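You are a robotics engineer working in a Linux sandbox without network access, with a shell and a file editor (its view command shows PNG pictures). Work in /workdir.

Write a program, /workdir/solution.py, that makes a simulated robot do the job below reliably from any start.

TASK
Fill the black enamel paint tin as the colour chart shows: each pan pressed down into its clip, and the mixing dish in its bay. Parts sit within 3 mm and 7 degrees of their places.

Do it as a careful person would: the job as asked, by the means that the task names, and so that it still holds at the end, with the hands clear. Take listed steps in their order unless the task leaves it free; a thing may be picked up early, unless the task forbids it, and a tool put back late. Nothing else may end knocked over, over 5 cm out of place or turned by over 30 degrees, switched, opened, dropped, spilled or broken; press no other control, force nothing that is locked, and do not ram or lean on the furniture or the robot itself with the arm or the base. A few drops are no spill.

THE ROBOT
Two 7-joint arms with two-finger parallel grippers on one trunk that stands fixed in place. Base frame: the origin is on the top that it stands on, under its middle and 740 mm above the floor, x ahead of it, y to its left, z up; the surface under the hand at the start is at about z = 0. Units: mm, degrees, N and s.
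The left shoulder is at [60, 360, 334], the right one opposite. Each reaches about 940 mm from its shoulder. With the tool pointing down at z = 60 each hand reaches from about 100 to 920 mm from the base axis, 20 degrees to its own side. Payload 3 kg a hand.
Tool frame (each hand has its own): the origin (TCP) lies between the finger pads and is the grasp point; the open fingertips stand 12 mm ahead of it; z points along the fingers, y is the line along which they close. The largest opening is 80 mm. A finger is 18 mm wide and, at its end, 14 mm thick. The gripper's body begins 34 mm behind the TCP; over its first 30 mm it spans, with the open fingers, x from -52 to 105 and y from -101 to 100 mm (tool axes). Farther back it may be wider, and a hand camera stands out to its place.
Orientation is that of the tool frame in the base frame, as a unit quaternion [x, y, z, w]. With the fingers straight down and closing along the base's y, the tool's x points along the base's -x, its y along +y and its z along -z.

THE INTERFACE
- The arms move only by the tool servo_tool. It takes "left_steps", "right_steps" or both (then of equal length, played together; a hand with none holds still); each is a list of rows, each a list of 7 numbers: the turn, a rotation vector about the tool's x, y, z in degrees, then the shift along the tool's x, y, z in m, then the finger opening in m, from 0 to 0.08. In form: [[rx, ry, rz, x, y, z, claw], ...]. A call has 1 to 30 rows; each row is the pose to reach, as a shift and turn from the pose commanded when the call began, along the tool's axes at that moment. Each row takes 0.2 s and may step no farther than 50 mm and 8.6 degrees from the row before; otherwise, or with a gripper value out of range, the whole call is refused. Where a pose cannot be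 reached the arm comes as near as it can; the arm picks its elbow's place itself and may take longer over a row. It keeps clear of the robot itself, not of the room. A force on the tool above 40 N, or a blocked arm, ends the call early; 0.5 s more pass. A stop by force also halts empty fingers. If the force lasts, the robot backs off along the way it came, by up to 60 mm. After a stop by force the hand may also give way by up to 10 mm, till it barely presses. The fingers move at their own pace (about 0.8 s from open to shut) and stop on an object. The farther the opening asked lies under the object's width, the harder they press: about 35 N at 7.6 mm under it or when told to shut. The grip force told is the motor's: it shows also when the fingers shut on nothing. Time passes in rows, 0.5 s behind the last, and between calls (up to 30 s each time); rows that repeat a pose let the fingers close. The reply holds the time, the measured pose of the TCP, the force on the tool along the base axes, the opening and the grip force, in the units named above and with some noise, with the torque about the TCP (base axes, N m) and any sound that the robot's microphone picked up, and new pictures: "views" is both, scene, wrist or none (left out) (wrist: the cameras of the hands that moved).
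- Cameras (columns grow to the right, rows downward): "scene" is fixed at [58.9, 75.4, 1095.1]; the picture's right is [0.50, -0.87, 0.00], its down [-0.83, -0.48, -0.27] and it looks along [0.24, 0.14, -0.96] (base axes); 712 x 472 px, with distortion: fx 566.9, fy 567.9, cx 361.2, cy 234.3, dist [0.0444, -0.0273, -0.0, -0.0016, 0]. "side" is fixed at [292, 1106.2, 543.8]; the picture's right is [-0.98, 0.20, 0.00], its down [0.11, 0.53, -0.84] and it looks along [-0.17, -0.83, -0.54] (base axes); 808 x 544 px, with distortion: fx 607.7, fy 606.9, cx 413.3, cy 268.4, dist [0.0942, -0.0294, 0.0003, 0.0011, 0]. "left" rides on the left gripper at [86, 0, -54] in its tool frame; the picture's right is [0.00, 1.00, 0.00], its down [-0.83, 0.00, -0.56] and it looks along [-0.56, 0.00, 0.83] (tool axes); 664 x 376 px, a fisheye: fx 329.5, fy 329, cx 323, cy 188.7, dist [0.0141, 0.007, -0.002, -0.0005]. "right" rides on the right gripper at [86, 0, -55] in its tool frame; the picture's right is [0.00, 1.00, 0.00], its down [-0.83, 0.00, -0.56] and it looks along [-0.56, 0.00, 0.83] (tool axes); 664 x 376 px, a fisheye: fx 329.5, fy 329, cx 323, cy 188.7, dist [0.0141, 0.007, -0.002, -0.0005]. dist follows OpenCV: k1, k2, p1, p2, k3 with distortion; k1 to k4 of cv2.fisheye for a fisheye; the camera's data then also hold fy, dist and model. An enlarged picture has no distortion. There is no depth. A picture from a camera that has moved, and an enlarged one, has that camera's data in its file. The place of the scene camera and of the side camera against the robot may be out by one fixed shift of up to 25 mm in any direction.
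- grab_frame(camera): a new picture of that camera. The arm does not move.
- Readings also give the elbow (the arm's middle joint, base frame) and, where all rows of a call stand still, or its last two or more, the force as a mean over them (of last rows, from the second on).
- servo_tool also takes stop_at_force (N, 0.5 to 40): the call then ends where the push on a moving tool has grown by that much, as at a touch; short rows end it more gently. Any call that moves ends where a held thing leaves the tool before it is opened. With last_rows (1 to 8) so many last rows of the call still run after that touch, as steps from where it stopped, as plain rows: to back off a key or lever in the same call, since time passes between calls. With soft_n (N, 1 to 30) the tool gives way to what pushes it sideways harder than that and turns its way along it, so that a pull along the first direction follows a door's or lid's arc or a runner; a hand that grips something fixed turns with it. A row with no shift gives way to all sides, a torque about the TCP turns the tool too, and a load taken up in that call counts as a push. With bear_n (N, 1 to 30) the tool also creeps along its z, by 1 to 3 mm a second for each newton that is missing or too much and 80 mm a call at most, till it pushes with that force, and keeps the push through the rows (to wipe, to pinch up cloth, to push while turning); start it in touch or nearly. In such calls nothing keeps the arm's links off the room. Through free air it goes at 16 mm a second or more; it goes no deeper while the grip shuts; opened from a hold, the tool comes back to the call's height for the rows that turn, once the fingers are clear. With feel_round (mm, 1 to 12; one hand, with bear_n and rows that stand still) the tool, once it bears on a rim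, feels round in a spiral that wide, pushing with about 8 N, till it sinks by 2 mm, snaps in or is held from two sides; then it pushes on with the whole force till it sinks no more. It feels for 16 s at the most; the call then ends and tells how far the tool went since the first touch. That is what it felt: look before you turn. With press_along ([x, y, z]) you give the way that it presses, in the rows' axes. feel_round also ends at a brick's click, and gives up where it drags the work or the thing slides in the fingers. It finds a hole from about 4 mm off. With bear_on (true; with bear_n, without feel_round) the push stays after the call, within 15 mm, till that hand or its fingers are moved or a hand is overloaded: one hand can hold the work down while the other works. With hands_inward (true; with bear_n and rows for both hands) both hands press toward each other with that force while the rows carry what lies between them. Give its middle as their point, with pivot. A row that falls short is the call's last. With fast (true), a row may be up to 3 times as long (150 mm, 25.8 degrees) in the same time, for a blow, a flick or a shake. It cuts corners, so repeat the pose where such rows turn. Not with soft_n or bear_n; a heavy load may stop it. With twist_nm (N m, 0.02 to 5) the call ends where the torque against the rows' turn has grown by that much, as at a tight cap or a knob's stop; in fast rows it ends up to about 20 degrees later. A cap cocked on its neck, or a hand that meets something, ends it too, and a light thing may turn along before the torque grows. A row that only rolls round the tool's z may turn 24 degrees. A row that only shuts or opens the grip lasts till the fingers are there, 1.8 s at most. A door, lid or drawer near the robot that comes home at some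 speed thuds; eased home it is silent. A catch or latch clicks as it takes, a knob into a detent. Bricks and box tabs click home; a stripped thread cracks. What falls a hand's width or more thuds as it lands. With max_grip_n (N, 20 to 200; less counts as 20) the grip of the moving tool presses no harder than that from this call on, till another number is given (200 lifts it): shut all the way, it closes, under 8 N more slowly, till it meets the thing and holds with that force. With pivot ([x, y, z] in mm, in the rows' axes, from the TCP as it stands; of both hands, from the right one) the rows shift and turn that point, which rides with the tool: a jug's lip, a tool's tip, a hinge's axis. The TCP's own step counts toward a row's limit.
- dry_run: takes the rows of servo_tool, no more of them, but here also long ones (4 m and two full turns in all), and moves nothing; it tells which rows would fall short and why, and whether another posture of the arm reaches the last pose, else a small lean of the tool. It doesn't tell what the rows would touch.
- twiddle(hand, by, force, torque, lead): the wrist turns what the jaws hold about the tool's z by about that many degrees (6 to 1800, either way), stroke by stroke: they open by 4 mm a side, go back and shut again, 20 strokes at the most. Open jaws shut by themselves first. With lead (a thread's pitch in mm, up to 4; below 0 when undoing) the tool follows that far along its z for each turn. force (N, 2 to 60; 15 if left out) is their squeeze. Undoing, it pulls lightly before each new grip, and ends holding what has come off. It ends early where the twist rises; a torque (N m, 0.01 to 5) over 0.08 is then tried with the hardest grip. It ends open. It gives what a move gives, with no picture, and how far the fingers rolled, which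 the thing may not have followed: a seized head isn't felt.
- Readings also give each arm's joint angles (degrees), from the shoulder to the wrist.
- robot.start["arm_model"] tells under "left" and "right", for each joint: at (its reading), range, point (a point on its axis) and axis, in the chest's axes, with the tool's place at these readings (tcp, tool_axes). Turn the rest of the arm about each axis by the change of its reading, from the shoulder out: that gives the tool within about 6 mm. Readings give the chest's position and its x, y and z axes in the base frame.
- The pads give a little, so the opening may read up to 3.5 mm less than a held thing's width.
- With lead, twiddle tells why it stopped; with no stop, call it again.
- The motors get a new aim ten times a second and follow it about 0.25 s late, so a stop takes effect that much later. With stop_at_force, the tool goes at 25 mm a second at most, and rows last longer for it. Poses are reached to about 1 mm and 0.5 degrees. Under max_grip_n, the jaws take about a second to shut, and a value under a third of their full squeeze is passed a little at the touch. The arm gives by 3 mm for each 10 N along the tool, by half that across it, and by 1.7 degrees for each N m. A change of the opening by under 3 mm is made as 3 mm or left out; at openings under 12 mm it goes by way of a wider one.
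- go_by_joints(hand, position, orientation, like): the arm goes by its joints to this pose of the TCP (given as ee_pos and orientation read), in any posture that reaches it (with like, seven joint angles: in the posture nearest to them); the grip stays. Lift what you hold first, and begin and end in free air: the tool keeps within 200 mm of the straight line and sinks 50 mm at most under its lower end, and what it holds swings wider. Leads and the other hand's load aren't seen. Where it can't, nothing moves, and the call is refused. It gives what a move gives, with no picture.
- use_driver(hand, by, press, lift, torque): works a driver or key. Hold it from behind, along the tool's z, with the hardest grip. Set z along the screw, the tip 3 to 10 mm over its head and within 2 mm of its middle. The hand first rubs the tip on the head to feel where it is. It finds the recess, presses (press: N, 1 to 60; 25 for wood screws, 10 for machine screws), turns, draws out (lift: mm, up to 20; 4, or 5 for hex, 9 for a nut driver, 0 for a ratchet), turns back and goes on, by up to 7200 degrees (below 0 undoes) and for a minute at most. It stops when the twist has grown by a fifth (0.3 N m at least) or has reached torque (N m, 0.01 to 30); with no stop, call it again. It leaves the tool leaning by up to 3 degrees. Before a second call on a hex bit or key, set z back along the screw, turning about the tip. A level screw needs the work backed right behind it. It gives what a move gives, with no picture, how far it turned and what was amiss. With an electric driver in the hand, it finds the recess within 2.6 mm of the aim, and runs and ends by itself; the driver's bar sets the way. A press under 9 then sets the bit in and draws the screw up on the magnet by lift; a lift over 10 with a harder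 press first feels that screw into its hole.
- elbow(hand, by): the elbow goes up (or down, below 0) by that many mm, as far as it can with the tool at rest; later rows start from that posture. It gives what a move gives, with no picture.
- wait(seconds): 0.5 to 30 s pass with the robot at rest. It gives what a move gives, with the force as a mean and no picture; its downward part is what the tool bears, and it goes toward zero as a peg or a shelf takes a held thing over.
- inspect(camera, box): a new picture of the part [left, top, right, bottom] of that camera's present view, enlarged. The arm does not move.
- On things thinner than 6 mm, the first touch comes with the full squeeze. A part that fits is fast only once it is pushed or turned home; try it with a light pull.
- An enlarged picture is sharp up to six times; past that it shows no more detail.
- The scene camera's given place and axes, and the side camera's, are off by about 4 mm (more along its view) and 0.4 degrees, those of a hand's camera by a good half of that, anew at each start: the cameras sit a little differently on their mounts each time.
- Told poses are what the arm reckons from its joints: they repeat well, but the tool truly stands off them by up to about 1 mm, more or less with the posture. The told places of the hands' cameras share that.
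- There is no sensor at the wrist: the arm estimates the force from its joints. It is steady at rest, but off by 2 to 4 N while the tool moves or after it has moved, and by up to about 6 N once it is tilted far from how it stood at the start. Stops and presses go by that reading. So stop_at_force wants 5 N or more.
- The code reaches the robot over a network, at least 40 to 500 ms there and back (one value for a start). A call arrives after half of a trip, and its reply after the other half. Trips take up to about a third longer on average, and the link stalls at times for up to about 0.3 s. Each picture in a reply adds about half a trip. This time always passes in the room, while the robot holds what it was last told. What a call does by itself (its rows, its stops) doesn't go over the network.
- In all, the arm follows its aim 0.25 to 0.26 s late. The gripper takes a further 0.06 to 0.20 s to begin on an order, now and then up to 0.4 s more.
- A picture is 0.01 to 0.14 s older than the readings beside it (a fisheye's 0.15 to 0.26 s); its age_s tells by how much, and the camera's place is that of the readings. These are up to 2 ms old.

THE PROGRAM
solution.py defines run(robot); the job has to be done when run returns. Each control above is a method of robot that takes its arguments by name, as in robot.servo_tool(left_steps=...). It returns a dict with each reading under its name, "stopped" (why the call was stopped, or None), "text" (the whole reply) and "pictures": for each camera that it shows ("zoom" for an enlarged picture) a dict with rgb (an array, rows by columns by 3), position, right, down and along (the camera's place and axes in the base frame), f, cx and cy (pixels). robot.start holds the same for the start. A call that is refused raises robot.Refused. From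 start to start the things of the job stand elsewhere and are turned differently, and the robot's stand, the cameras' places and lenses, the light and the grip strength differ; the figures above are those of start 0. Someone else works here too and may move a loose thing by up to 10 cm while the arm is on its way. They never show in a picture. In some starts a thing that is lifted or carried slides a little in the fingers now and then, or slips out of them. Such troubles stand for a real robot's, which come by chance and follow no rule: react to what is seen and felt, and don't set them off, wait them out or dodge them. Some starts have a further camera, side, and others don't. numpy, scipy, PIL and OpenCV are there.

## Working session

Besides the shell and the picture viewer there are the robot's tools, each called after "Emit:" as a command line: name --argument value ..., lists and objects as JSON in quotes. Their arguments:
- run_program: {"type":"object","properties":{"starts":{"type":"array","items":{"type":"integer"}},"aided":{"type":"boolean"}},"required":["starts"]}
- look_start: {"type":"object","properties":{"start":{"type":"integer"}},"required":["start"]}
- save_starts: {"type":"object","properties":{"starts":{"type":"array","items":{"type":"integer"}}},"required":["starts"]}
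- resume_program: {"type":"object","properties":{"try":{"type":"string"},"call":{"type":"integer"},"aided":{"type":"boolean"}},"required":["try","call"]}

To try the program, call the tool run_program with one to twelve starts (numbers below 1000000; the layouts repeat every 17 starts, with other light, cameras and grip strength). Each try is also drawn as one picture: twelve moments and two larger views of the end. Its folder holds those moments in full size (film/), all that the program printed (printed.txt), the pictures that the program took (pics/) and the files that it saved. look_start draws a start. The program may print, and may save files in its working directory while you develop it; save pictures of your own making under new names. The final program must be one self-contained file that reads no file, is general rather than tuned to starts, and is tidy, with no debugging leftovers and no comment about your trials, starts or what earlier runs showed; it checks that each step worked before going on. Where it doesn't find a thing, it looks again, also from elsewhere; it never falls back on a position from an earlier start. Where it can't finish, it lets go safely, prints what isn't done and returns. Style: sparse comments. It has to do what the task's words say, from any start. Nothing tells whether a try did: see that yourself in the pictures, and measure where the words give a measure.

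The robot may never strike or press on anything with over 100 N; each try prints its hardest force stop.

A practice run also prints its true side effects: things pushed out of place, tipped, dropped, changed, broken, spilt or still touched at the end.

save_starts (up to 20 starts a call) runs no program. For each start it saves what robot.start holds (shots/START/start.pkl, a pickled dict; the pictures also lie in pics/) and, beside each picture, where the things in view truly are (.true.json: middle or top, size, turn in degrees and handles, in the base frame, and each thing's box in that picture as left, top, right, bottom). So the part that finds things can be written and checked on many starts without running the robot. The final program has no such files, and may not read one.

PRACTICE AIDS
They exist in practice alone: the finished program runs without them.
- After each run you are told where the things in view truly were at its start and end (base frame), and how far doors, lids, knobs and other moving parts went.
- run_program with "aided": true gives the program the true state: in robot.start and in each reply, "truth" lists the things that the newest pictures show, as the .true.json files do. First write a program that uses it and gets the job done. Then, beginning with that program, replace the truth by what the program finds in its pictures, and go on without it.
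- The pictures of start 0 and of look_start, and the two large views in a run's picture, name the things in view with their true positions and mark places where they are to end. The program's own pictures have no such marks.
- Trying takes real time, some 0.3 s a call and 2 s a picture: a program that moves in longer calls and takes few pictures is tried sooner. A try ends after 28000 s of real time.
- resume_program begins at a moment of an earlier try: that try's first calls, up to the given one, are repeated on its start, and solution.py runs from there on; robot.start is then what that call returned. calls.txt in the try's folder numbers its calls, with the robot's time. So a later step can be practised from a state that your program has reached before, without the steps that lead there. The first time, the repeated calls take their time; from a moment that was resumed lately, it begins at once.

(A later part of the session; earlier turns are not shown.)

```bash
cd /workdir && cat src/90_job.py
```

```text
# ---------------------------------------------------------------- the job

NAMES = [f'pan {k + 1} of the {row} row' for row in ('upper', 'lower') for k in range(8)] + ['the dish']
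NUDGES = [(0, 0), (0, 0), (0.9, 0), (-0.9, 0), (0, 1.2), (0, -1.2), (1.8, 0), (-1.8, 0)]


class Job:
    def __init__(self, robot):
        self.bench = Bench(robot)
        self.planner = Planner(self.bench)
        self.attempt = None
        self.tries, self.jammed = Counter(), set()

    def approach(self, hand, reaches):
        self.bench.use(hand)
        for reach in reaches[:6]:
            if not self.bench.room.was_refused(hand.arm, reach.posture) and hand.travel(reach.posture):
                return reach.choice
        raise Trouble('there is no way to get there')

    def has_room(self, hand, tool, opening, ignore):
        gaps = self.bench.room.hand_gaps([tool, tool.moved(12 * UP)], opening, (ignore,))
        return gaps.min() > -0.3 and hand.reaches(tool)

    def come_down(self, hand, part, picks):
        """Goes over a part, measures it and gives the tool's pose for the grasp."""
        opening = picks[0].choice.opening(part)
        hand.grip(opening)
        self.attempt = (hand.name, picks[0].choice.tool(part, part.pose))
        grasp = self.approach(hand, [pick for pick in picks if pick.choice.opening(part) == opening])
        self.attempt = (hand.name, grasp.tool(part, part.pose))
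        if not part.stray:
            self.bench.sight(hand, part)
        for shift in (0, 1.5, -1.5):
            tool = replace(grasp, shift=grasp.shift + shift).tool(part, part.pose)
            if self.has_room(hand, tool, opening, part):
                hand.move(tool.moved(12 * UP), hold=1)
                return tool
        raise Trouble('there is no room for the fingers')

    def pick(self, hand, part, picks):
        tool, span = self.come_down(hand, part, picks), part.span(picks[0].choice.spin)
        hand.move(tool, 2, hold=1, stop_at_force=7)
        log('there', (hand.tool.centre - tool.centre).round(2))
        if norm(hand.tool.centre - tool.centre) > 1.5:
            raise Trouble('the hand did not get to the part')
        hand.grip(max(span - 8, 0) if span < norm(part.size[:2]) else 10)
        if not hand.holds() or hand.width > span + 1.5 + 2 * part.stray:
            hand.grip(span + 4)
            raise Trouble('the fingers did not close on the part')
        hand.take(part, tool.inverse() @ part.pose, span)
        self.bench.take_out(part)
        self.lift(hand, tool)

    def lift(self, hand, tool):
        hand.back_off(tool.moved(14 * UP), 4)
        hand.move(hover(tool))
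        if hand.part and not hand.holds():
            raise Trouble('the part was lost')

    def carry(self, hand, poses, ignore=()):
        """Takes the held part over one of the poses and tells which."""
        tools = [pose @ hand.held.inverse() for pose in poses]
        choice = self.approach(hand, self.planner.reaches(hand, tools, hand.span + 5, ignore))
        self.attempt = (hand.name, tools[choice])
        if not hand.holds():
            raise Trouble('the part was lost')
        return choice

    def release(self, hand):
        """Eases off any push, lets go and lifts the fingers clear."""
        rest = Pose(hand.aim.centre * [1, 1, 0] + hand.tool.centre[2] * UP, hand.aim.R)
        if rest.centre[2] > hand.aim.centre[2] + 1:
            hand.back_off(rest, 3)
        hand.grip(hand.span + 5)
        part, hand.part, pose = hand.part, None, hand.tool @ hand.held
        part.pose = Pose(pose.centre, turn('z', yaw_of(pose.R)))
        self.bench.loose.append(part)
        self.bench.refresh()
        hand.back_off(rest.moved(12 * UP), 4)
        return rest

    def insert(self, hand, index):
        bench, part = self.bench, hand.part
        across = hand.span == part.size[0]
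        poses = [bench.place(index).moved(DROP * across * UP, spin) for spin in LENGTHWISE]
        spin = LENGTHWISE[self.carry(hand, poses, ('tin',))]
        for count, nudge in enumerate(NUDGES):
            if index != BAY and hand.sight_held() < 0.5 and count:
                break
            bench.sight_tin(hand, index)
            seat = bench.place(index)
            tool = seat.moved(seat.R[:, :2] @ nudge, spin) @ hand.held.inverse()
            if not self.has_room(hand, tool.moved(DROP * across * UP), hand.span, 'tin'):
                raise Trouble('the place is out of reach')
            height = self.lower(hand, tool, (8,) if across or index == BAY else (8, 26))
            if height < (DROP + 0.7 if across else 4.2 if index == BAY else 3.3):
                rest, part.stray = self.release(hand), True
                self.press(hand, part, index, 0 if across else 16)
                bench.fill(index, part)
                return self.lift(hand, rest)
            self.lift(hand, tool.moved(3 * UP))
        raise Trouble('the part does not go in')

    def lower(self, hand, tool, forces):
        """Takes the held part down into its place, pushes it home and tells how far above it stays."""
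        hand.move(tool.moved(17 * UP), hold=2)
        for force in forces:
            hand.glide(tool.moved(-0.45 * force * UP), 1.2 if force < 10 else 0.8, stop_at_force=force)
            height = hand.tool.centre[2] - tool.centre[2]
            log('seat', force, (hand.tool.centre - tool.centre).round(2))
            if not hand.holds():
                raise Trouble('the part was lost')
            if height > 8.5:
                raise Trouble('something lies in the place')
            if height > 4.6:
                break
        return height

    def press(self, hand, part, index, opening):
        """Presses a part home with the fingertips, and feels whether it is down."""
        self.jammed.add(index)
        hand.grip(opening)
        if hand.holds():
            hand.grip(45)
            raise Trouble('the part stands up between the fingers')
        touch = Pose(self.bench.place(index)(part.size[2] * UP) - tip(PAD @ hand.aim.R.T, 0.6), hand.aim.R)
        hand.move(touch.moved(7 * UP), 4)
        for force in (12,) if index == BAY else (24, 33):
            hand.glide(touch.moved(-0.5 * force * UP), 0.8, stop_at_force=force)
            height = hand.tool.centre[2] - touch.centre[2]
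            log('press', force, (hand.tool.centre - touch.centre).round(2))
            if height < 0.75:
                break
        hand.back_off(touch.moved(7 * UP), 4)
        if not -2.5 < height < 1.3:
            raise Trouble('the part is not down in its place')

    def set_down(self, hand, poses, becomes=None):
        part, askew = hand.part, hand.span == norm(hand.part.size[:2])
        tool = poses[self.carry(hand, poses)] @ hand.held.inverse()
        if not hand.reaches(tool):
            raise Trouble('the spot is out of reach')
        hand.move(tool.moved(26 * UP))
        hand.glide(tool.moved(-5 * UP), 1.5, stop_at_force=6)
        if hand.tool.centre[2] - tool.centre[2] > TRAY + 4.5:
            raise Trouble('something is in the way')
        rest = self.release(hand)
        part.shape = becomes or part.shape
        part.pose.centre[2] = TRAY * (rest.centre[2] - tool.centre[2] > TRAY - 1.5)
        self.lift(hand, rest)
        if askew or part.stray or part.shape is DISH:
            self.bench.look_about(part.pose.centre)

    def slide(self, hand, part, picks, way):
        """Draws a pan out of a tight spot under a fingertip."""
        tool = self.come_down(hand, part, picks)
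        if not hand.glide(tool.moved(-7 * UP), 1, stop_at_force=5):
            raise Trouble('the pan was not under the fingers')
        hand.move(Pose(tool.centre * [1, 1, 0] + (hand.tool.centre[2] - 2) * UP, tool.R), 1)
        pressing = way[0].inverse() @ hand.aim
        for pose in way[1:]:
            hand.move(pose @ pressing, 2)
        part.pose = way[-1] @ way[0].inverse() @ part.pose
        self.bench.refresh()
        self.lift(hand, hand.aim)
        self.bench.look_about((way[0].centre + way[-1].centre) / 2)
        if any(norm(other.pose.centre - way[0].centre) < 6 for other in self.bench.loose):
            raise Trouble('the pan did not follow')

    def press_home(self, hands, index, part):
        """Finishes a part that already lies in its place."""
        if index is None or index in self.jammed or not self.bench.is_at(part, index, 3):
            return False
        opening, place = 16 * (index == BAY), self.bench.place(index)
        tools = [touch.tool(part, place) for touch in touches(LENGTHWISE if index == BAY else ANY_WAY, LEANING)]
        for hand in hands:
            if reaches := self.planner.reaches(hand, tools, opening, ('tin', part)):
                log('== press', index, hand.name)
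                self.tries[index] += 1
                hand.grip(opening)
                tool = tools[self.approach(hand, reaches)]
                hand.move(tool.moved(14 * UP))
                self.press(hand, part, index, opening)
                self.bench.fill(index, part)
                self.lift(hand, tool)
                return True
        return False

    def fit_directly(self, hands, parts, limit, leans, shifts=(0,)):
        for hand, (index, part) in product(hands, parts.items()):
            picks = self.planner.direct(hand, part, index, leans, shifts)
            if picks and picks[0].cost < limit:
                log('== direct', index, hand.name, picks[0].choice, round(picks[0].cost), part.pose.centre.round(1))
                self.tries[index] += 1
                self.jammed.discard(index)
                self.pick(hand, part, picks)
                self.insert(hand, index)
                return True
        return False

    def bring_out(self, hands, index, part, limit):
        """Moves a part to where it is easier to take."""
        found = [(picks, hand) for hand in hands if (picks := self.planner.any_picks(hand, part))]
        for picks, hand in sorted(found, key=lambda pair: pair[0][0].cost):
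            grasp = picks[0].choice
            if picks[0].cost < limit and (pose := self.planner.staged(hand, part, index, grasp, min(limit, 60))):
                log('== stage', index, hand.name, grasp, round(picks[0].cost), part.pose.centre.round(1), pose.centre)
                self.tries[index] += 1
                self.pick(hand, part, [pick for pick in picks if pick.choice.lean == grasp.lean])
                self.set_down(hand, [pose, pose.moved(spin=180)])
                return True
        easiest = min((picks[0].cost for picks, _ in found), default=np.inf)
        if index == BAY or part.stray or easiest < (20 if self.tries[index] < 2 else 70):
            return False
        if plan := self.planner.slide(hands, part, limit + 5):
            hand, picks, way = plan
            log('== slide', index, hand.name, picks[0].choice, round(picks[0].cost), part.pose.centre.round(1), way[-1].centre.round())
            self.tries[index] += 1
            self.slide(hand, part, picks, way)
        return bool(plan)

    def rescue(self, hands, index, part):
        """Puts a stray down in the open, rolling it over if it is tumbled."""
        self.tries[index] += 1
        part = self.bench.examine(part.pose.centre)
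        if not part:
            return True
        self.bench.misses.append(part.pose.centre)
        for hand in hands if part.shape in (FLIPPED, TIPPED) and self.planner.is_clear(part) else ():
            if plan := self.planner.roll(hand, part):
                log('== roll', hand.name, plan[0][0].choice, part.size, part.pose.centre.round(1), plan[1][0].centre.round())
                self.pick(hand, part, plan[0])
                self.set_down(hand, plan[1], TIPPED if part.shape is FLIPPED else PAN)
                return True
        return any(self.bring_out(hands, BAY if part.shape is DISH else None, part, limit) for limit in (30, 60, 130))

    def advance(self, hands, parts):
        """Does the easiest thing that brings one of the parts on; tells whether there was any."""
        return (self.fit_directly(hands, parts, 20, EASY) or self.fit_directly(hands, parts, 26, LEANING)
                or any(self.fit_directly(hands, parts, limit + 12, LEANING, (0, -3, 3))
                       or any(self.bring_out(hands, *item, limit) for item in parts.items())
                       for limit in (25, 45, 80, 130)))

    def recover(self):
        """Lifts the hand, looks at where it was and puts down what it still holds."""
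        bench, hand = self.bench, self.bench.hand
        spot, lost = hand.tool.centre, hand.part and not hand.holds()
        if lost:
            hand.part = None
        if spot[2] < 48:
            hand.back_off(hand.tool.moved(14 * UP), 4)
            hand.glide(hover(hand.aim.moved(-6 * UP)))
        if lost:
            source = hand.taken[1].centre
            bench.search(np.linspace(spot, source, int(norm(spot - source) / 120) + 2))
        elif bench.room.clutter:
            bench.look_about(spot)
        if hand.part:
            landings = list(islice(self.planner.landings(hand.part, bench.aside(spot, 100)), 5))
            self.set_down(hand, [Pose(landing, turn('z', yaw)) for landing in landings for yaw in range(0, 360, 45)])
            if bench.is_short():
                bench.examine(spot)

    def step(self):
        """Does the next thing: strays first, the dish last. Tells whether there was any."""
        bench = self.bench
        if not bench.room.clutter:
            return False
        hands = sorted(bench.hands.values(), key=lambda hand: hand is not bench.hand)
        todo = [(index, part) for index, part in [*bench.wanted().items(), *product([None], bench.nameless())]
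                if self.tries[index] < (24 if index is None else 10)]
        if any(self.press_home(hands, *item) or self.rescue(hands, *item) for item in todo if item[1].stray):
            return True
        parts = {index: part for index, part in todo if not part.stray}
        dish = {BAY: parts.pop(BAY)} if BAY in parts else {}
        return self.advance(hands, parts) or self.advance(hands, dish)

    def rethink(self, attempt):
        """Looks again for whatever is missing or could not be reached."""
        bench = self.bench
        if not bench.room.clutter:
            return bench.survey(40 * attempt)
        for part in bench.wanted().values():
            bench.look_about(part.pose.centre)
        bench.search(bench.tin([[-60, 30, 0], [60, 30, 0], [0, 120, 0]]), max(0.95 - 0.08 * attempt, 0.8))
        bench.room.refused.clear()

    def work(self):
        """Goes on till the tin is seen to be right or nothing more helps; gives the places still in doubt."""
        bench, idle, checks, troubles, troubled = self.bench, Counter(), 0, 0, False
        while troubles < 30:
            try:
                if troubled:
                    self.recover()
                    troubled = False
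                if self.step():
                    continue
                if (done := len(bench.filled)) < len(PLACES) and idle[done] < 4:
                    idle[done] += 1
                    self.rethink(idle[done] - 1)
                    continue
                faults, checks = bench.check(), checks + 1
                if not faults or checks > 2:
                    return faults
                bench.filled -= faults
                self.jammed -= faults
                bench.look_about(bench.tin.centre)
            except Exception as trouble:
                log('TROUBLE', trouble, '' if isinstance(trouble, Trouble) else 'CRASH ' + traceback.format_exc())
                print(f'A step failed ({trouble}); looking again.')
                self.planner.failures += [self.attempt] * bool(self.attempt)
                self.attempt, troubled, troubles = None, True, troubles + 1
        return bench.filled

    def let_go(self):
        """Lowers whatever a hand still holds till it touches, and takes both hands away."""
        for hand in self.bench.hands.values():
            with suppress(Trouble, hand.robot.Refused):
                if hand.part and hand.holds():
                    for _ in range(12):
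                        if hand.glide(hand.aim.moved(-50 * UP), 2, stop_at_force=6):
                            break
                    self.lift(hand, self.release(hand))
        for hand in self.bench.hands.values():
            with suppress(Trouble, hand.robot.Refused):
                hand.park()


def run(robot):
    job = Job(robot)
    doubtful = job.work()
    job.let_go()
    missing = [name for index, name in enumerate(NAMES) if index not in job.bench.filled]
    if missing:
        print('Not in the tin:', ', '.join(missing))
    if doubtful:
        print('Put in, but not seen as the chart shows:', ', '.join(NAMES[index] for index in sorted(doubtful)))
    if not missing and not doubtful:
        print('The tin is filled as the chart shows.')
```

```bash
cd /workdir && cat src/00_head.py src/60_hand.py src/80_plan.py
```

```text
"""Fills the paint tin as the colour chart shows. Units: mm, degrees, N; all places in the base frame."""
from collections import Counter
from contextlib import suppress
from copy import copy
from dataclasses import dataclass, replace
from itertools import islice, product

import cv2
import numpy as np
from scipy import fft, ndimage
from scipy.optimize import linear_sum_assignment
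from scipy.spatial import ConvexHull
from scipy.spatial.transform import Rotation

UP = np.array([0.0, 0.0, 1.0])


def turn(axis, angle):
    return Rotation.from_euler(axis, angle, degrees=True).as_matrix()


def pointing_down(yaw, lean=0.0, roll=0.0):
    """Tool axes that close along yaw + 90; a positive lean lifts the hand's camera."""
    return turn('z', yaw) @ np.diag([-1.0, 1.0, -1.0]) @ turn('y', lean) @ turn('x', roll)


def yaw_of(R):
    return np.degrees(np.arctan2(R[1, 0], R[0, 0]))


def wrap(angle, period=360.0):
    return (angle + period / 2) % period - period / 2


def norm(v):
    return np.linalg.norm(v, axis=-1)


# ---------------------------------------------------------------- driving a hand

LENS = np.array([86.0, 0.0, -54.0])
PARK = np.array([0, -35, 0, 105, 0, 110, -45.0])


class Trouble(Exception):
    """A step did not work; the job looks again and goes on."""


class Hand:
    def __init__(self, robot, room, name):
        self.robot, self.room, self.name, self.arm = robot, room, name, room.arms[name]
        self.note(robot.start)
        self.aim, self.asked = self.tool, 80.0
        self.part = self.held = self.span = self.taken = None
        self.camera = robot.start['pictures'].get(name) or robot.grab_frame(camera=name)['pictures'][name]
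        view = View(self.camera)
        self.mount = self.tool.inverse() @ Pose(view.origin, view.axes)
        self.lens_shift = np.zeros(3)

    def note(self, reply):
        self.tool = Pose(np.array(reply[self.name + '_ee_pos'], float),
                         Rotation.from_quat(reply[self.name + '_orientation']).as_matrix())
        self.width = reply[self.name + '_gripper_width']
        self.joints = self.room.joints[self.name] = np.array(reply[self.name + '_joint angles'], float)
        log('   ', round(reply['time'], 1), self.name[0], self.tool.centre.round(2), 'w', self.width, 'q', *np.int32(self.joints), 'F', reply[self.name + '_ft_force'], reply['stopped'] or '', reply.get('sound') or '')
        return reply['stopped']

    def rows(self, goal, step):
        change = self.aim.inverse() @ goal
        twist = Rotation.from_matrix(change.R).as_rotvec(degrees=True)
        count = int(np.clip(np.ceil(max(norm(change.centre) / step, norm(twist) / 5)), 1, 27))
        return [np.r_[twist * k / count, change.centre * k / count / 1000, self.asked / 1000].tolist()
                for k in range(1, count + 1)]

    def reaches(self, goal):
        """Whether the hand can go to just above a pose, and down to it."""
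        rows = self.rows(goal.moved(12 * UP), 10) + self.rows(goal, 10)[-1:]
        text = self.robot.dry_run(**{self.name + '_steps': rows})['text']
        if 'fall short' in text: log('dry', text[-200:])
        return 'fall short' not in text

    def glide(self, goal, step=10.0, hold=0, **options):
        """A straight move; gives the reason where it was stopped."""
        rows = self.rows(goal, step)
        reply = self.robot.servo_tool(**{self.name + '_steps': rows + rows[-1:] * hold}, **options)
        if stopped := self.note(reply):
            way = goal.centre - self.aim.centre
            goal = goal.moved(way * ((self.tool.centre - goal.centre) @ way) / max(way @ way, 1e-6))
        if 'out of reach' in reply['text']: log('SHORT', (self.tool.centre - goal.centre).round(1))
        self.aim = self.tool if 'out of reach' in reply['text'] or 'now the measured' in (stopped or '') else goal
        return stopped

    def move(self, goal, step=10.0, **options):
        if stopped := self.glide(goal, step, **options):
            raise Trouble(f'the {self.name} hand was stopped: {stopped}')

    def back_off(self, goal, step=10.0):
        if self.glide(goal, step):
            self.move(goal, step / 2)

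    def grip(self, opening):
        if abs(opening - self.asked) > 0.1 or abs(opening - self.width) > 1.5:
            self.asked = opening
            self.glide(self.aim)

    def holds(self):
        return self.width > self.asked + 3

    def load(self):
        """Points on the underside of the held part."""
        if self.part is not None:
            points = self.held(sheet(np.zeros(3), self.part.size[:2], self.part.size[0] / 2).reshape(-1, 3))
            return np.c_[points, np.full(len(points), 2.0)]

    def travel(self, goal):
        """Goes to a posture by a clear way; tells whether it got there."""
        path = self.room.route(self.arm, self.joints, np.array(goal, float), self.width, self.load())
        if path is None: log('no route', self.name, self.joints.round(), np.round(goal))
        for stop in path or ():
            hops = int(np.abs((stop - self.joints) * [1, 1, 1, 1, 0.7, 0.7, 0.3]).max() / 55) + 1
            if not all(self.hop(q) for q in np.linspace(self.joints, stop, hops + 1)[1:]):
                self.room.refused.append((self.name, goal))
                return False
        return path is not None

    def hop(self, q, splits=2):
        goal = Pose(*(values[0] for values in self.arm.tool(q)))
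        try:
            reply = self.robot.go_by_joints(hand=self.name, position=goal.centre.tolist(), like=q.tolist(),
                                            orientation=Rotation.from_matrix(goal.R).as_quat().tolist())
        except self.robot.Refused as refusal:
            log('refused', self.name, q.round(), 'from', self.joints.round(), splits)
            return splits > 0 and self.hop((self.joints + q) / 2, splits - 1) and self.hop(q, splits - 1)
        stopped = self.note(reply)
        self.aim = self.tool if stopped else goal
        if stopped:
            raise Trouble(f'the {self.name} arm was stopped: {stopped}')
        return True

    def park(self):
        return np.abs(self.joints - PARK).max() < 8 or self.travel(PARK)

    def box_round(self, points):
        """The part of the camera's view that shows the points."""
        whole, lens = View(self.camera), self.tool @ self.mount
        whole.origin, whole.axes = lens.centre + self.tool.R @ self.lens_shift, lens.R
        at = whole.pixels(points).reshape(-1, 2)
        low = np.clip(at.min(0), 0, whole.size - 40)
        return [int(side) for side in np.r_[low, np.clip(at.max(0), low + 40, whole.size)]]

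    def picture(self, box=None):
        """A picture of the hand's camera, enlarged to the box if there is one."""
        if box is None:
            picture = self.robot.grab_frame(camera=self.name)['pictures'][self.name]
        else:
            picture = self.robot.inspect(camera=self.name, box=box)['pictures']['zoom']
        view = View(picture, self.tool.R @ self.lens_shift)
        view.tool = self.tool
        finger = np.array([[x, y + self.width / 2, z] for x in (-5, 0, 5) for z in range(8, -36, -4)
                           for y in np.array([5, 8, 12]) + np.clip(-0.7 * (z + 5), 0, 12)], float)
        finger = self.tool(np.concatenate([finger, finger * [1, -1, 1]]))
        view.hide(np.concatenate([np.c_[finger, np.full(len(finger), 6)], self.room.robot_balls()]))
        keep(self, view, picture)
        return view

    def close_up(self, centre, size, R):
        return self.picture(self.box_round(sheet(centre, size, min(size) / 8, R)))

    def take(self, part, held, span):
        """Notes a part as held, and how it looks between the fingers."""
        self.part, self.held, self.span = part, held, span
        pose = self.tool @ held
        box = self.box_round(sheet(pose(6 * UP), part.size[:2] + 25, 5, pose.R))
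        self.taken = (self.tool, pose, box, self.picture(box))

    def sight_held(self):
        """Notes how far a pan has slid down since it was taken, and tells how like its old self it looks."""
        tool, pose, box, before = self.taken
        now = copy(before)
        now.rgb = self.picture(box).rgb
        quarter = max(range(4), key=lambda k: pose.moved(spin=90 * k).R[:, 0] @ tool.R[:, 0])
        facing, between = pose.moved(spin=90 * quarter), (PAN_SIZE[quarter % 2], self.span - 1.5, PAN_SIZE[2])
        sags = np.r_[0, np.arange(-3, 6, 0.25)]
        old = skin(before, facing, between)
        likeness = np.array([skin(now, facing.moved(-sag * UP), between) @ old for sag in sags])
        best = likeness.argmax() if likeness.max() > likeness[0] + 0.08 else 0
        log('held', sags[likeness.argmax()], likeness.max().round(2), likeness[0].round(2), 'SLID' * int(abs(sags[best]) > 0.6))
        self.held = tool.inverse() @ pose.moved(-sags[best] * UP)
        return likeness[best]

    def calibrate(self, views):
        """Finds where the camera truly sits from the finger pads in its pictures, and corrects them."""
        own = []
        for view in views:
            if view.fisheye is not None:
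                own.append(copy(view))
                own[-1].origin, own[-1].axes = view.tool.local(view.origin), view.tool.R.T @ view.axes
                own[-1].hidden = 0 * view.hidden
        pose = Pose(np.zeros(3), np.eye(3))
        for spread, finest in ((6, 1), (2, 0.1)):
            pose, _ = pads(self.width).fit(own, pose, spread * np.eye(3), [], finest=finest)
        self.lens_shift -= pose.centre
        log('lens', self.name, self.lens_shift.round(2))
        for view in views:
            view.origin = view.origin - view.tool.R @ pose.centre

    def face(self, spot, distances=(380, 440, 500), slants=(0, 12, 24, 36), yaws=range(0, 360, 30)):
        """Brings the camera to where it shows a spot; tells whether it got there."""
        options = list(product(distances, slants, yaws))
        distance, slant, _ = np.array(options, float).T
        axes = np.array([pointing_down(yaw, 24 - tilt) for _, tilt, yaw in options])
        sight = np.array([turn('z', yaw) @ turn('y', -tilt) @ -UP for _, tilt, yaw in options]) * distance[:, None]
        q, index = self.arm.postures(spot - sight - axes @ LENS, axes)
        cost = self.arm.strain(q) + (slant / 3 + distance / 30)[index] + np.abs(q - self.joints).max(1) / 30
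        tries = 0
        for k in np.argsort(cost):
            line = spot - sight[index[k]] * np.linspace(0.07, 0.92, 20)[None, :, None]
            if (not self.room.was_refused(self.arm, q[k]) and not self.room.shadowed(self.arm, q[[k]], line)[0]
                    and (np.ravel(self.room.clearance(self.arm, q[[k]], self.width, self.load())) > [10, -15]).all()):
                if self.travel(q[k]):
                    return True
                if (tries := tries + 1) == 4:
                    break
        return False


# ---------------------------------------------------------------- choosing grasps

DEPTH, SHALLOW = 5.2, 3.0
# A part held by its sides has to be let go this far above its place, as the fingers then meet the tin's rim.
DROP = 4.5
PAD = sheet(np.array([0, 0, 2.7]), (18, 19), 0.5, turn('x', 90)).reshape(-1, 3)
LENGTHWISE, ACROSS, ANY_WAY = (0, 180), (90, 270), (0, 90, 180, 270)
ASKEW = tuple(spin + skew for spin in LENGTHWISE for skew in (-15, 15, 45, 60, 75, 105, 120, 135))
EASY, LEANING = (0, 10), (0, 10, -10, 20, -20, 30, 40, 45, 50)


@dataclass(frozen=True)
class Grasp:
    """Spin 0 and 180 close along the part's length; the shift is toward the hand's back."""
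    spin: float
    lean: float
    shift: float = 0.0
    depth: float = DEPTH
    margin: float = 4.0

    def tool(self, part, pose):
        yaw = yaw_of(pose.R) + self.spin
        R = pointing_down(yaw, self.lean)
        top = pose.centre + part.size[2] * UP + turn('z', yaw)[:, 0] * self.shift
        return Pose(top - self.depth * UP - tip(PAD @ R.T, self.depth), R)

    def opening(self, part):
        return part.span(self.spin) + self.margin

    def cost(self):
        skew = wrap(self.spin, 90)
        return ((self.lean / 12) ** 2 + np.sqrt(3 * abs(self.shift)) + (6 + (skew / 15) ** 2 if skew else 0)
                + 2 * (self.depth < DEPTH) - (self.margin - 4) / 2)


@dataclass(frozen=True)
class Touch:
    """The shut fingertips on a part's top, or the lower finger alone of the rolled and wide open hand."""
    spin: float
    lean: float
    roll: float = 0.0
    shift: float = 0.0

    def tool(self, part, pose):
        yaw = yaw_of(pose.R) + self.spin
        R = pointing_down(yaw, self.lean, self.roll)
        top = pose.centre + part.size[2] * UP + turn('z', yaw)[:, 0] * self.shift
        return Pose(top - tip((PAD + [0, 55 * np.sign(self.roll), 0]) @ R.T, 0.3), R)

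    def opening(self, part):
        return 80 if self.roll else 0

    def cost(self):
        return (self.lean / 12) ** 2 + 6 * bool(self.roll) + abs(self.shift) / 2


def tip(points, depth):
    """The middle of the lowest points, at the height of the very lowest."""
    low = points[:, 2].min()
    return np.r_[points[points[:, 2] <= low + depth, :2].mean(0), low]


def grasps(spins, leans, shifts=(0,), depth=DEPTH, margin=4.0):
    return [Grasp(*option, depth, margin) for option in product(spins, leans, shifts)]


def rolling(part):
    """How far to lift a tumbled pan's x side to bring its paint up a quarter turn, and the grasps that allow it."""
    tilt, depth = (55, 9) if part.shape is TIPPED else (75, 6.5)
    leans = np.arange(tilt - 25, 51, 10)
    return tilt, grasps((0,), leans, (0, 3), depth, 8) + grasps((180,), leans - tilt, (0, -3), depth, 8)


def touches(spins, leans, rolls=(0,), shifts=(0,)):
    return [Touch(*option) for option in product(spins, leans, rolls, shifts)]


def arc(pose, heading, bend, count):
    """Poses 15 mm apart, from a pose on along a heading in its own frame."""
    poses = [pose]
    for _ in range(count):
        poses.append(poses[-1].moved(poses[-1].R @ turn('z', heading + bend / 2)[:, 0] * 15, bend))
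    return poses


def hover(tool):
    return tool.moved(12 * UP - 30 * tool.R[:, 2])


@dataclass
class Reach:
    cost: float
    choice: object
    posture: np.ndarray


def by_cost(reaches):
    return sorted(reaches, key=lambda reach: reach.cost)


class Planner:
    def __init__(self, bench):
        self.bench, self.room = bench, bench.room
        self.failures = []

    def failed(self, hand, tool):
        """How often the hand has failed at this place; failures in other attitudes count less."""
        return sum(1 if norm((tool.R - old.R).ravel()) < 0.4 else 0.4 for name, old in self.failures
                   if name == hand.name and norm(tool.centre - old.centre) < 10)

    def follow(self, hand, tools, q, opening, ignore):
        """Follows the poses from the given postures; gives the new ones and their two clearances."""
        near, ok = hand.arm.solve(np.array([t.centre for t in tools]), np.array([t.R for t in tools]), q, 25, 0.3)
        gap, spare = self.room.clearance(hand.arm, near, opening, ignore=ignore, other=PARK)
        return near, np.where(ok & (np.abs(near - q).max(1) < 35), gap, -1), spare

    def reaches(self, hand, tools, opening, ignore):
        """The postures from which the hand can come down to each pose, best first."""
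        room, hovers = self.room, [hover(tool) for tool in tools]
        fit = np.flatnonzero(np.minimum(*(room.hand_gaps(poses, opening, ignore) for poses in (tools, hovers))) > 0)
        if not len(fit):
            return []
        q, index = hand.arm.postures([tools[k].centre for k in fit], [tools[k].R for k in fit])
        index, gap, strain = fit[index], np.full(len(q), 30.0), hand.arm.strain(q)
        for poses in (tools, [tool.moved(12 * UP) for tool in tools], hovers):
            q, index, gap, strain = (values[gap > 0] for values in (q, index, gap, strain))
            if not len(q):
                return []
            q, here, spare = self.follow(hand, [poses[k] for k in index], q, opening, ignore)
            gap = np.minimum(gap, here)
        failed = [self.failed(hand, tools[k]) for k in index]
        cost = (np.maximum(strain, hand.arm.strain(q)) + 14 * np.exp(-gap / 2) + np.abs(q - hand.joints).max(1) / 60
                - spare.clip(max=0) / 2 + 15 * np.array(failed) ** 2)
        return by_cost(Reach(cost[k], index[k], q[k]) for k in np.flatnonzero(gap > 0)
                       if not room.was_refused(hand.arm, q[k]))

    def picks(self, hand, part, options, pose=None):
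        """The same for grasps of a part, where it lies or in another pose."""
        found = []
        for opening in {grasp.opening(part) for grasp in options}:
            alike = [grasp for grasp in options if grasp.opening(part) == opening]
            tools = [grasp.tool(part, pose or part.pose) for grasp in alike]
            found += [Reach(reach.cost + alike[reach.choice].cost(), alike[reach.choice], reach.posture)
                      for reach in self.reaches(hand, tools, opening, (part,))]
        return by_cost(found)

    def direct(self, hand, part, index, leans, shifts=(0,), pose=None):
        """Picks after which the same grasp can put the part in its place: by its ends, if there is room for that."""
        place, options = self.bench.place(index), grasps(LENGTHWISE, leans, shifts)
        tools = [grasp.tool(part, place) for grasp in grasps(LENGTHWISE, LEANING)]
        if self.room.hand_gaps(tools, part.span(0) + 5, ('tin',)).max() < 1.5:
            place, options = place.moved(DROP * UP), grasps(ACROSS, leans, shifts, SHALLOW)
        picks = self.picks(hand, part, options, pose)
        if not picks:
            return []
        tools = [grasp.tool(part, place) for grasp in options]
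        ends = self.reaches(hand, tools, options[0].opening(part) + 1, ('tin',))
        costs = {(options[end.choice].lean, options[end.choice].shift): end.cost for end in ends[::-1]}
        return by_cost(Reach(pick.cost + costs[key], pick.choice, pick.posture) for pick in picks
                       if (key := (pick.choice.lean, pick.choice.shift)) in costs)

    def free(self, part, centres):
        """How far each place on the bench is from everything but the part itself."""
        points = centres * [1, 1, 0] + 6 * UP
        others = [solid for key, solids in self.room.solids.items() if key is not part for solid in solids]
        return np.min([thing.distance(points) for thing in (*others, self.bench.clutter)], 0)

    def landings(self, part, near):
        """Open places amid the work to put a part down, the nearest first."""
        spots = sheet(np.array([300, 150, 0.0]), (360, 800), 20).reshape(-1, 3)
        spots = spots[self.bench.is_inside(spots) & (self.free(part, spots) > part.size[1] / 2 + 22)]
        while len(spots):
            spot = spots[np.argmin(norm(spots - near) - 2 * self.free(part, spots).clip(max=70))]
            spots = spots[norm(spots - spot) > 70]
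            yield spot

    def staged(self, hand, part, index, grasp, limit):
        """A pose to put the part down in with this grasp, from which it can go to its place, or else be rolled."""
        goal = part.pose if index is None else self.bench.place(index)
        for spot in islice(self.landings(part, (part.pose.centre + goal.centre) / 2), 12):
            poses = [Pose(spot, turn('z', yaw)) for yaw in range(0, 360, 45)]
            reaches = self.reaches(hand, [grasp.tool(part, pose) for pose in poses], grasp.opening(part) + 1, (part,))
            good = list(dict.fromkeys(reach.choice for reach in reaches if reach.cost < limit))
            for choice, taker in product(good[:3], self.bench.hands.values()):
                picks = (self.picks(taker, part, rolling(part)[1], poses[choice]) if index is None
                         else self.direct(taker, part, index, LEANING, pose=poses[choice]))
                if picks and picks[0].cost < limit + 5:
                    return poses[choice]
        return None

    def roll(self, hand, part):
        """Picks of a tumbled pan, and poses to put it down in from which it tips onto its next face."""
        tilt, options = rolling(part)
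        picks = [pick for pick in self.picks(hand, part, options) if pick.cost < 50]
        edge = part.size[0] / 2 * np.sin(np.radians(tilt)) * UP
        for spot in islice(self.landings(part, part.pose.centre), 10):
            poses = [Pose(spot + edge, turn('z', yaw) @ turn('y', -tilt)) for yaw in range(0, 360, 30)]
            for grasp in dict.fromkeys(pick.choice for pick in picks):
                hold = part.pose.inverse() @ grasp.tool(part, part.pose)
                reaches = self.reaches(hand, [pose @ hold for pose in poses], grasp.opening(part), (part,))
                if reaches and reaches[0].cost < 25:
                    return [pick for pick in picks if pick.choice == grasp], poses
        return None

    def pulls(self, part):
        """Ways over the bench to where the part can be grasped, the shortest first."""
        edge = sheet(np.zeros(3), part.size[:2], part.size[0] / 4).reshape(-1, 3)
        least = min(self.free(part, part.pose(edge)).min() - 0.5, 3)
        for count in (1, 2, 3, 5, 7, 9):
            found = []
            for heading, bend in product(range(0, 360, 30), (0, -4, 4) if count > 3 else (0,)):
                way = arc(part.pose, heading, bend, count)
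                swept = np.array([pose(edge) for pose in way])
                if self.free(part, swept).min() > least and self.bench.is_inside(way[-1].centre, 25):
                    costs = [picks[0].cost for hand in self.bench.hands.values()
                             if (picks := self.picks(hand, part, grasps(ANY_WAY, LEANING), way[-1]))]
                    found.append(Reach(min(costs, default=np.inf), way, None))
            yield from (pull.choice for pull in by_cost(found)[:4] if pull.cost < 20)

    def any_picks(self, hand, part):
        """Every way to take a part up, also askew or off its middle."""
        leans = (*LEANING, 55)
        if part.shape is DISH:
            options = grasps(LENGTHWISE, leans) + grasps(ACROSS, leans, range(-36, 37, 12))
        else:
            options = grasps(ANY_WAY, leans, (0, -4, 4)) + grasps(ASKEW, (0, 20, 40, 50, 55), (0, 4))
        if part.stray:
            options += [replace(grasp, depth=depth, margin=8) for grasp in options for depth in (DEPTH, SHALLOW)]
        return self.picks(hand, part, options)

    def is_clear(self, part):
        """Whether a part lies clear of all else, and so flat."""
        return self.free(part, sheet(part.pose.centre, part.size[:2], 3, part.pose.R)).min() > 0

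    def slide(self, hands, part, limit):
        """A hand, its ways to press on a pan's top, and the poses to draw the pan through."""
        options = (touches(range(0, 360, 15), (0, 20, -20, 40))
                   + touches(range(0, 360, 10), (30, 40), (-12, 12), (0, 3.5)))
        presses = {hand: [pick for pick in self.picks(hand, part, options) if pick.cost < limit][:30] for hand in hands}
        for way, hand in ((way, hand) for way in self.pulls(part) for hand in hands) if any(presses.values()) else ():
            if found := [pick for pick in presses[hand] if self.can_draw(hand, part, pick, way)]:
                return hand, found, way
        return None

    def can_draw(self, hand, part, pick, way):
        stops, q = [pick.choice.tool(part, pose) for pose in way], pick.posture[None]
        for stop in stops + [hover(stops[-1])]:
            q, gap, _ = self.follow(hand, [stop], q, pick.choice.opening(part), (part,))
            if gap[0] <= 0:
                return False
        return True
```

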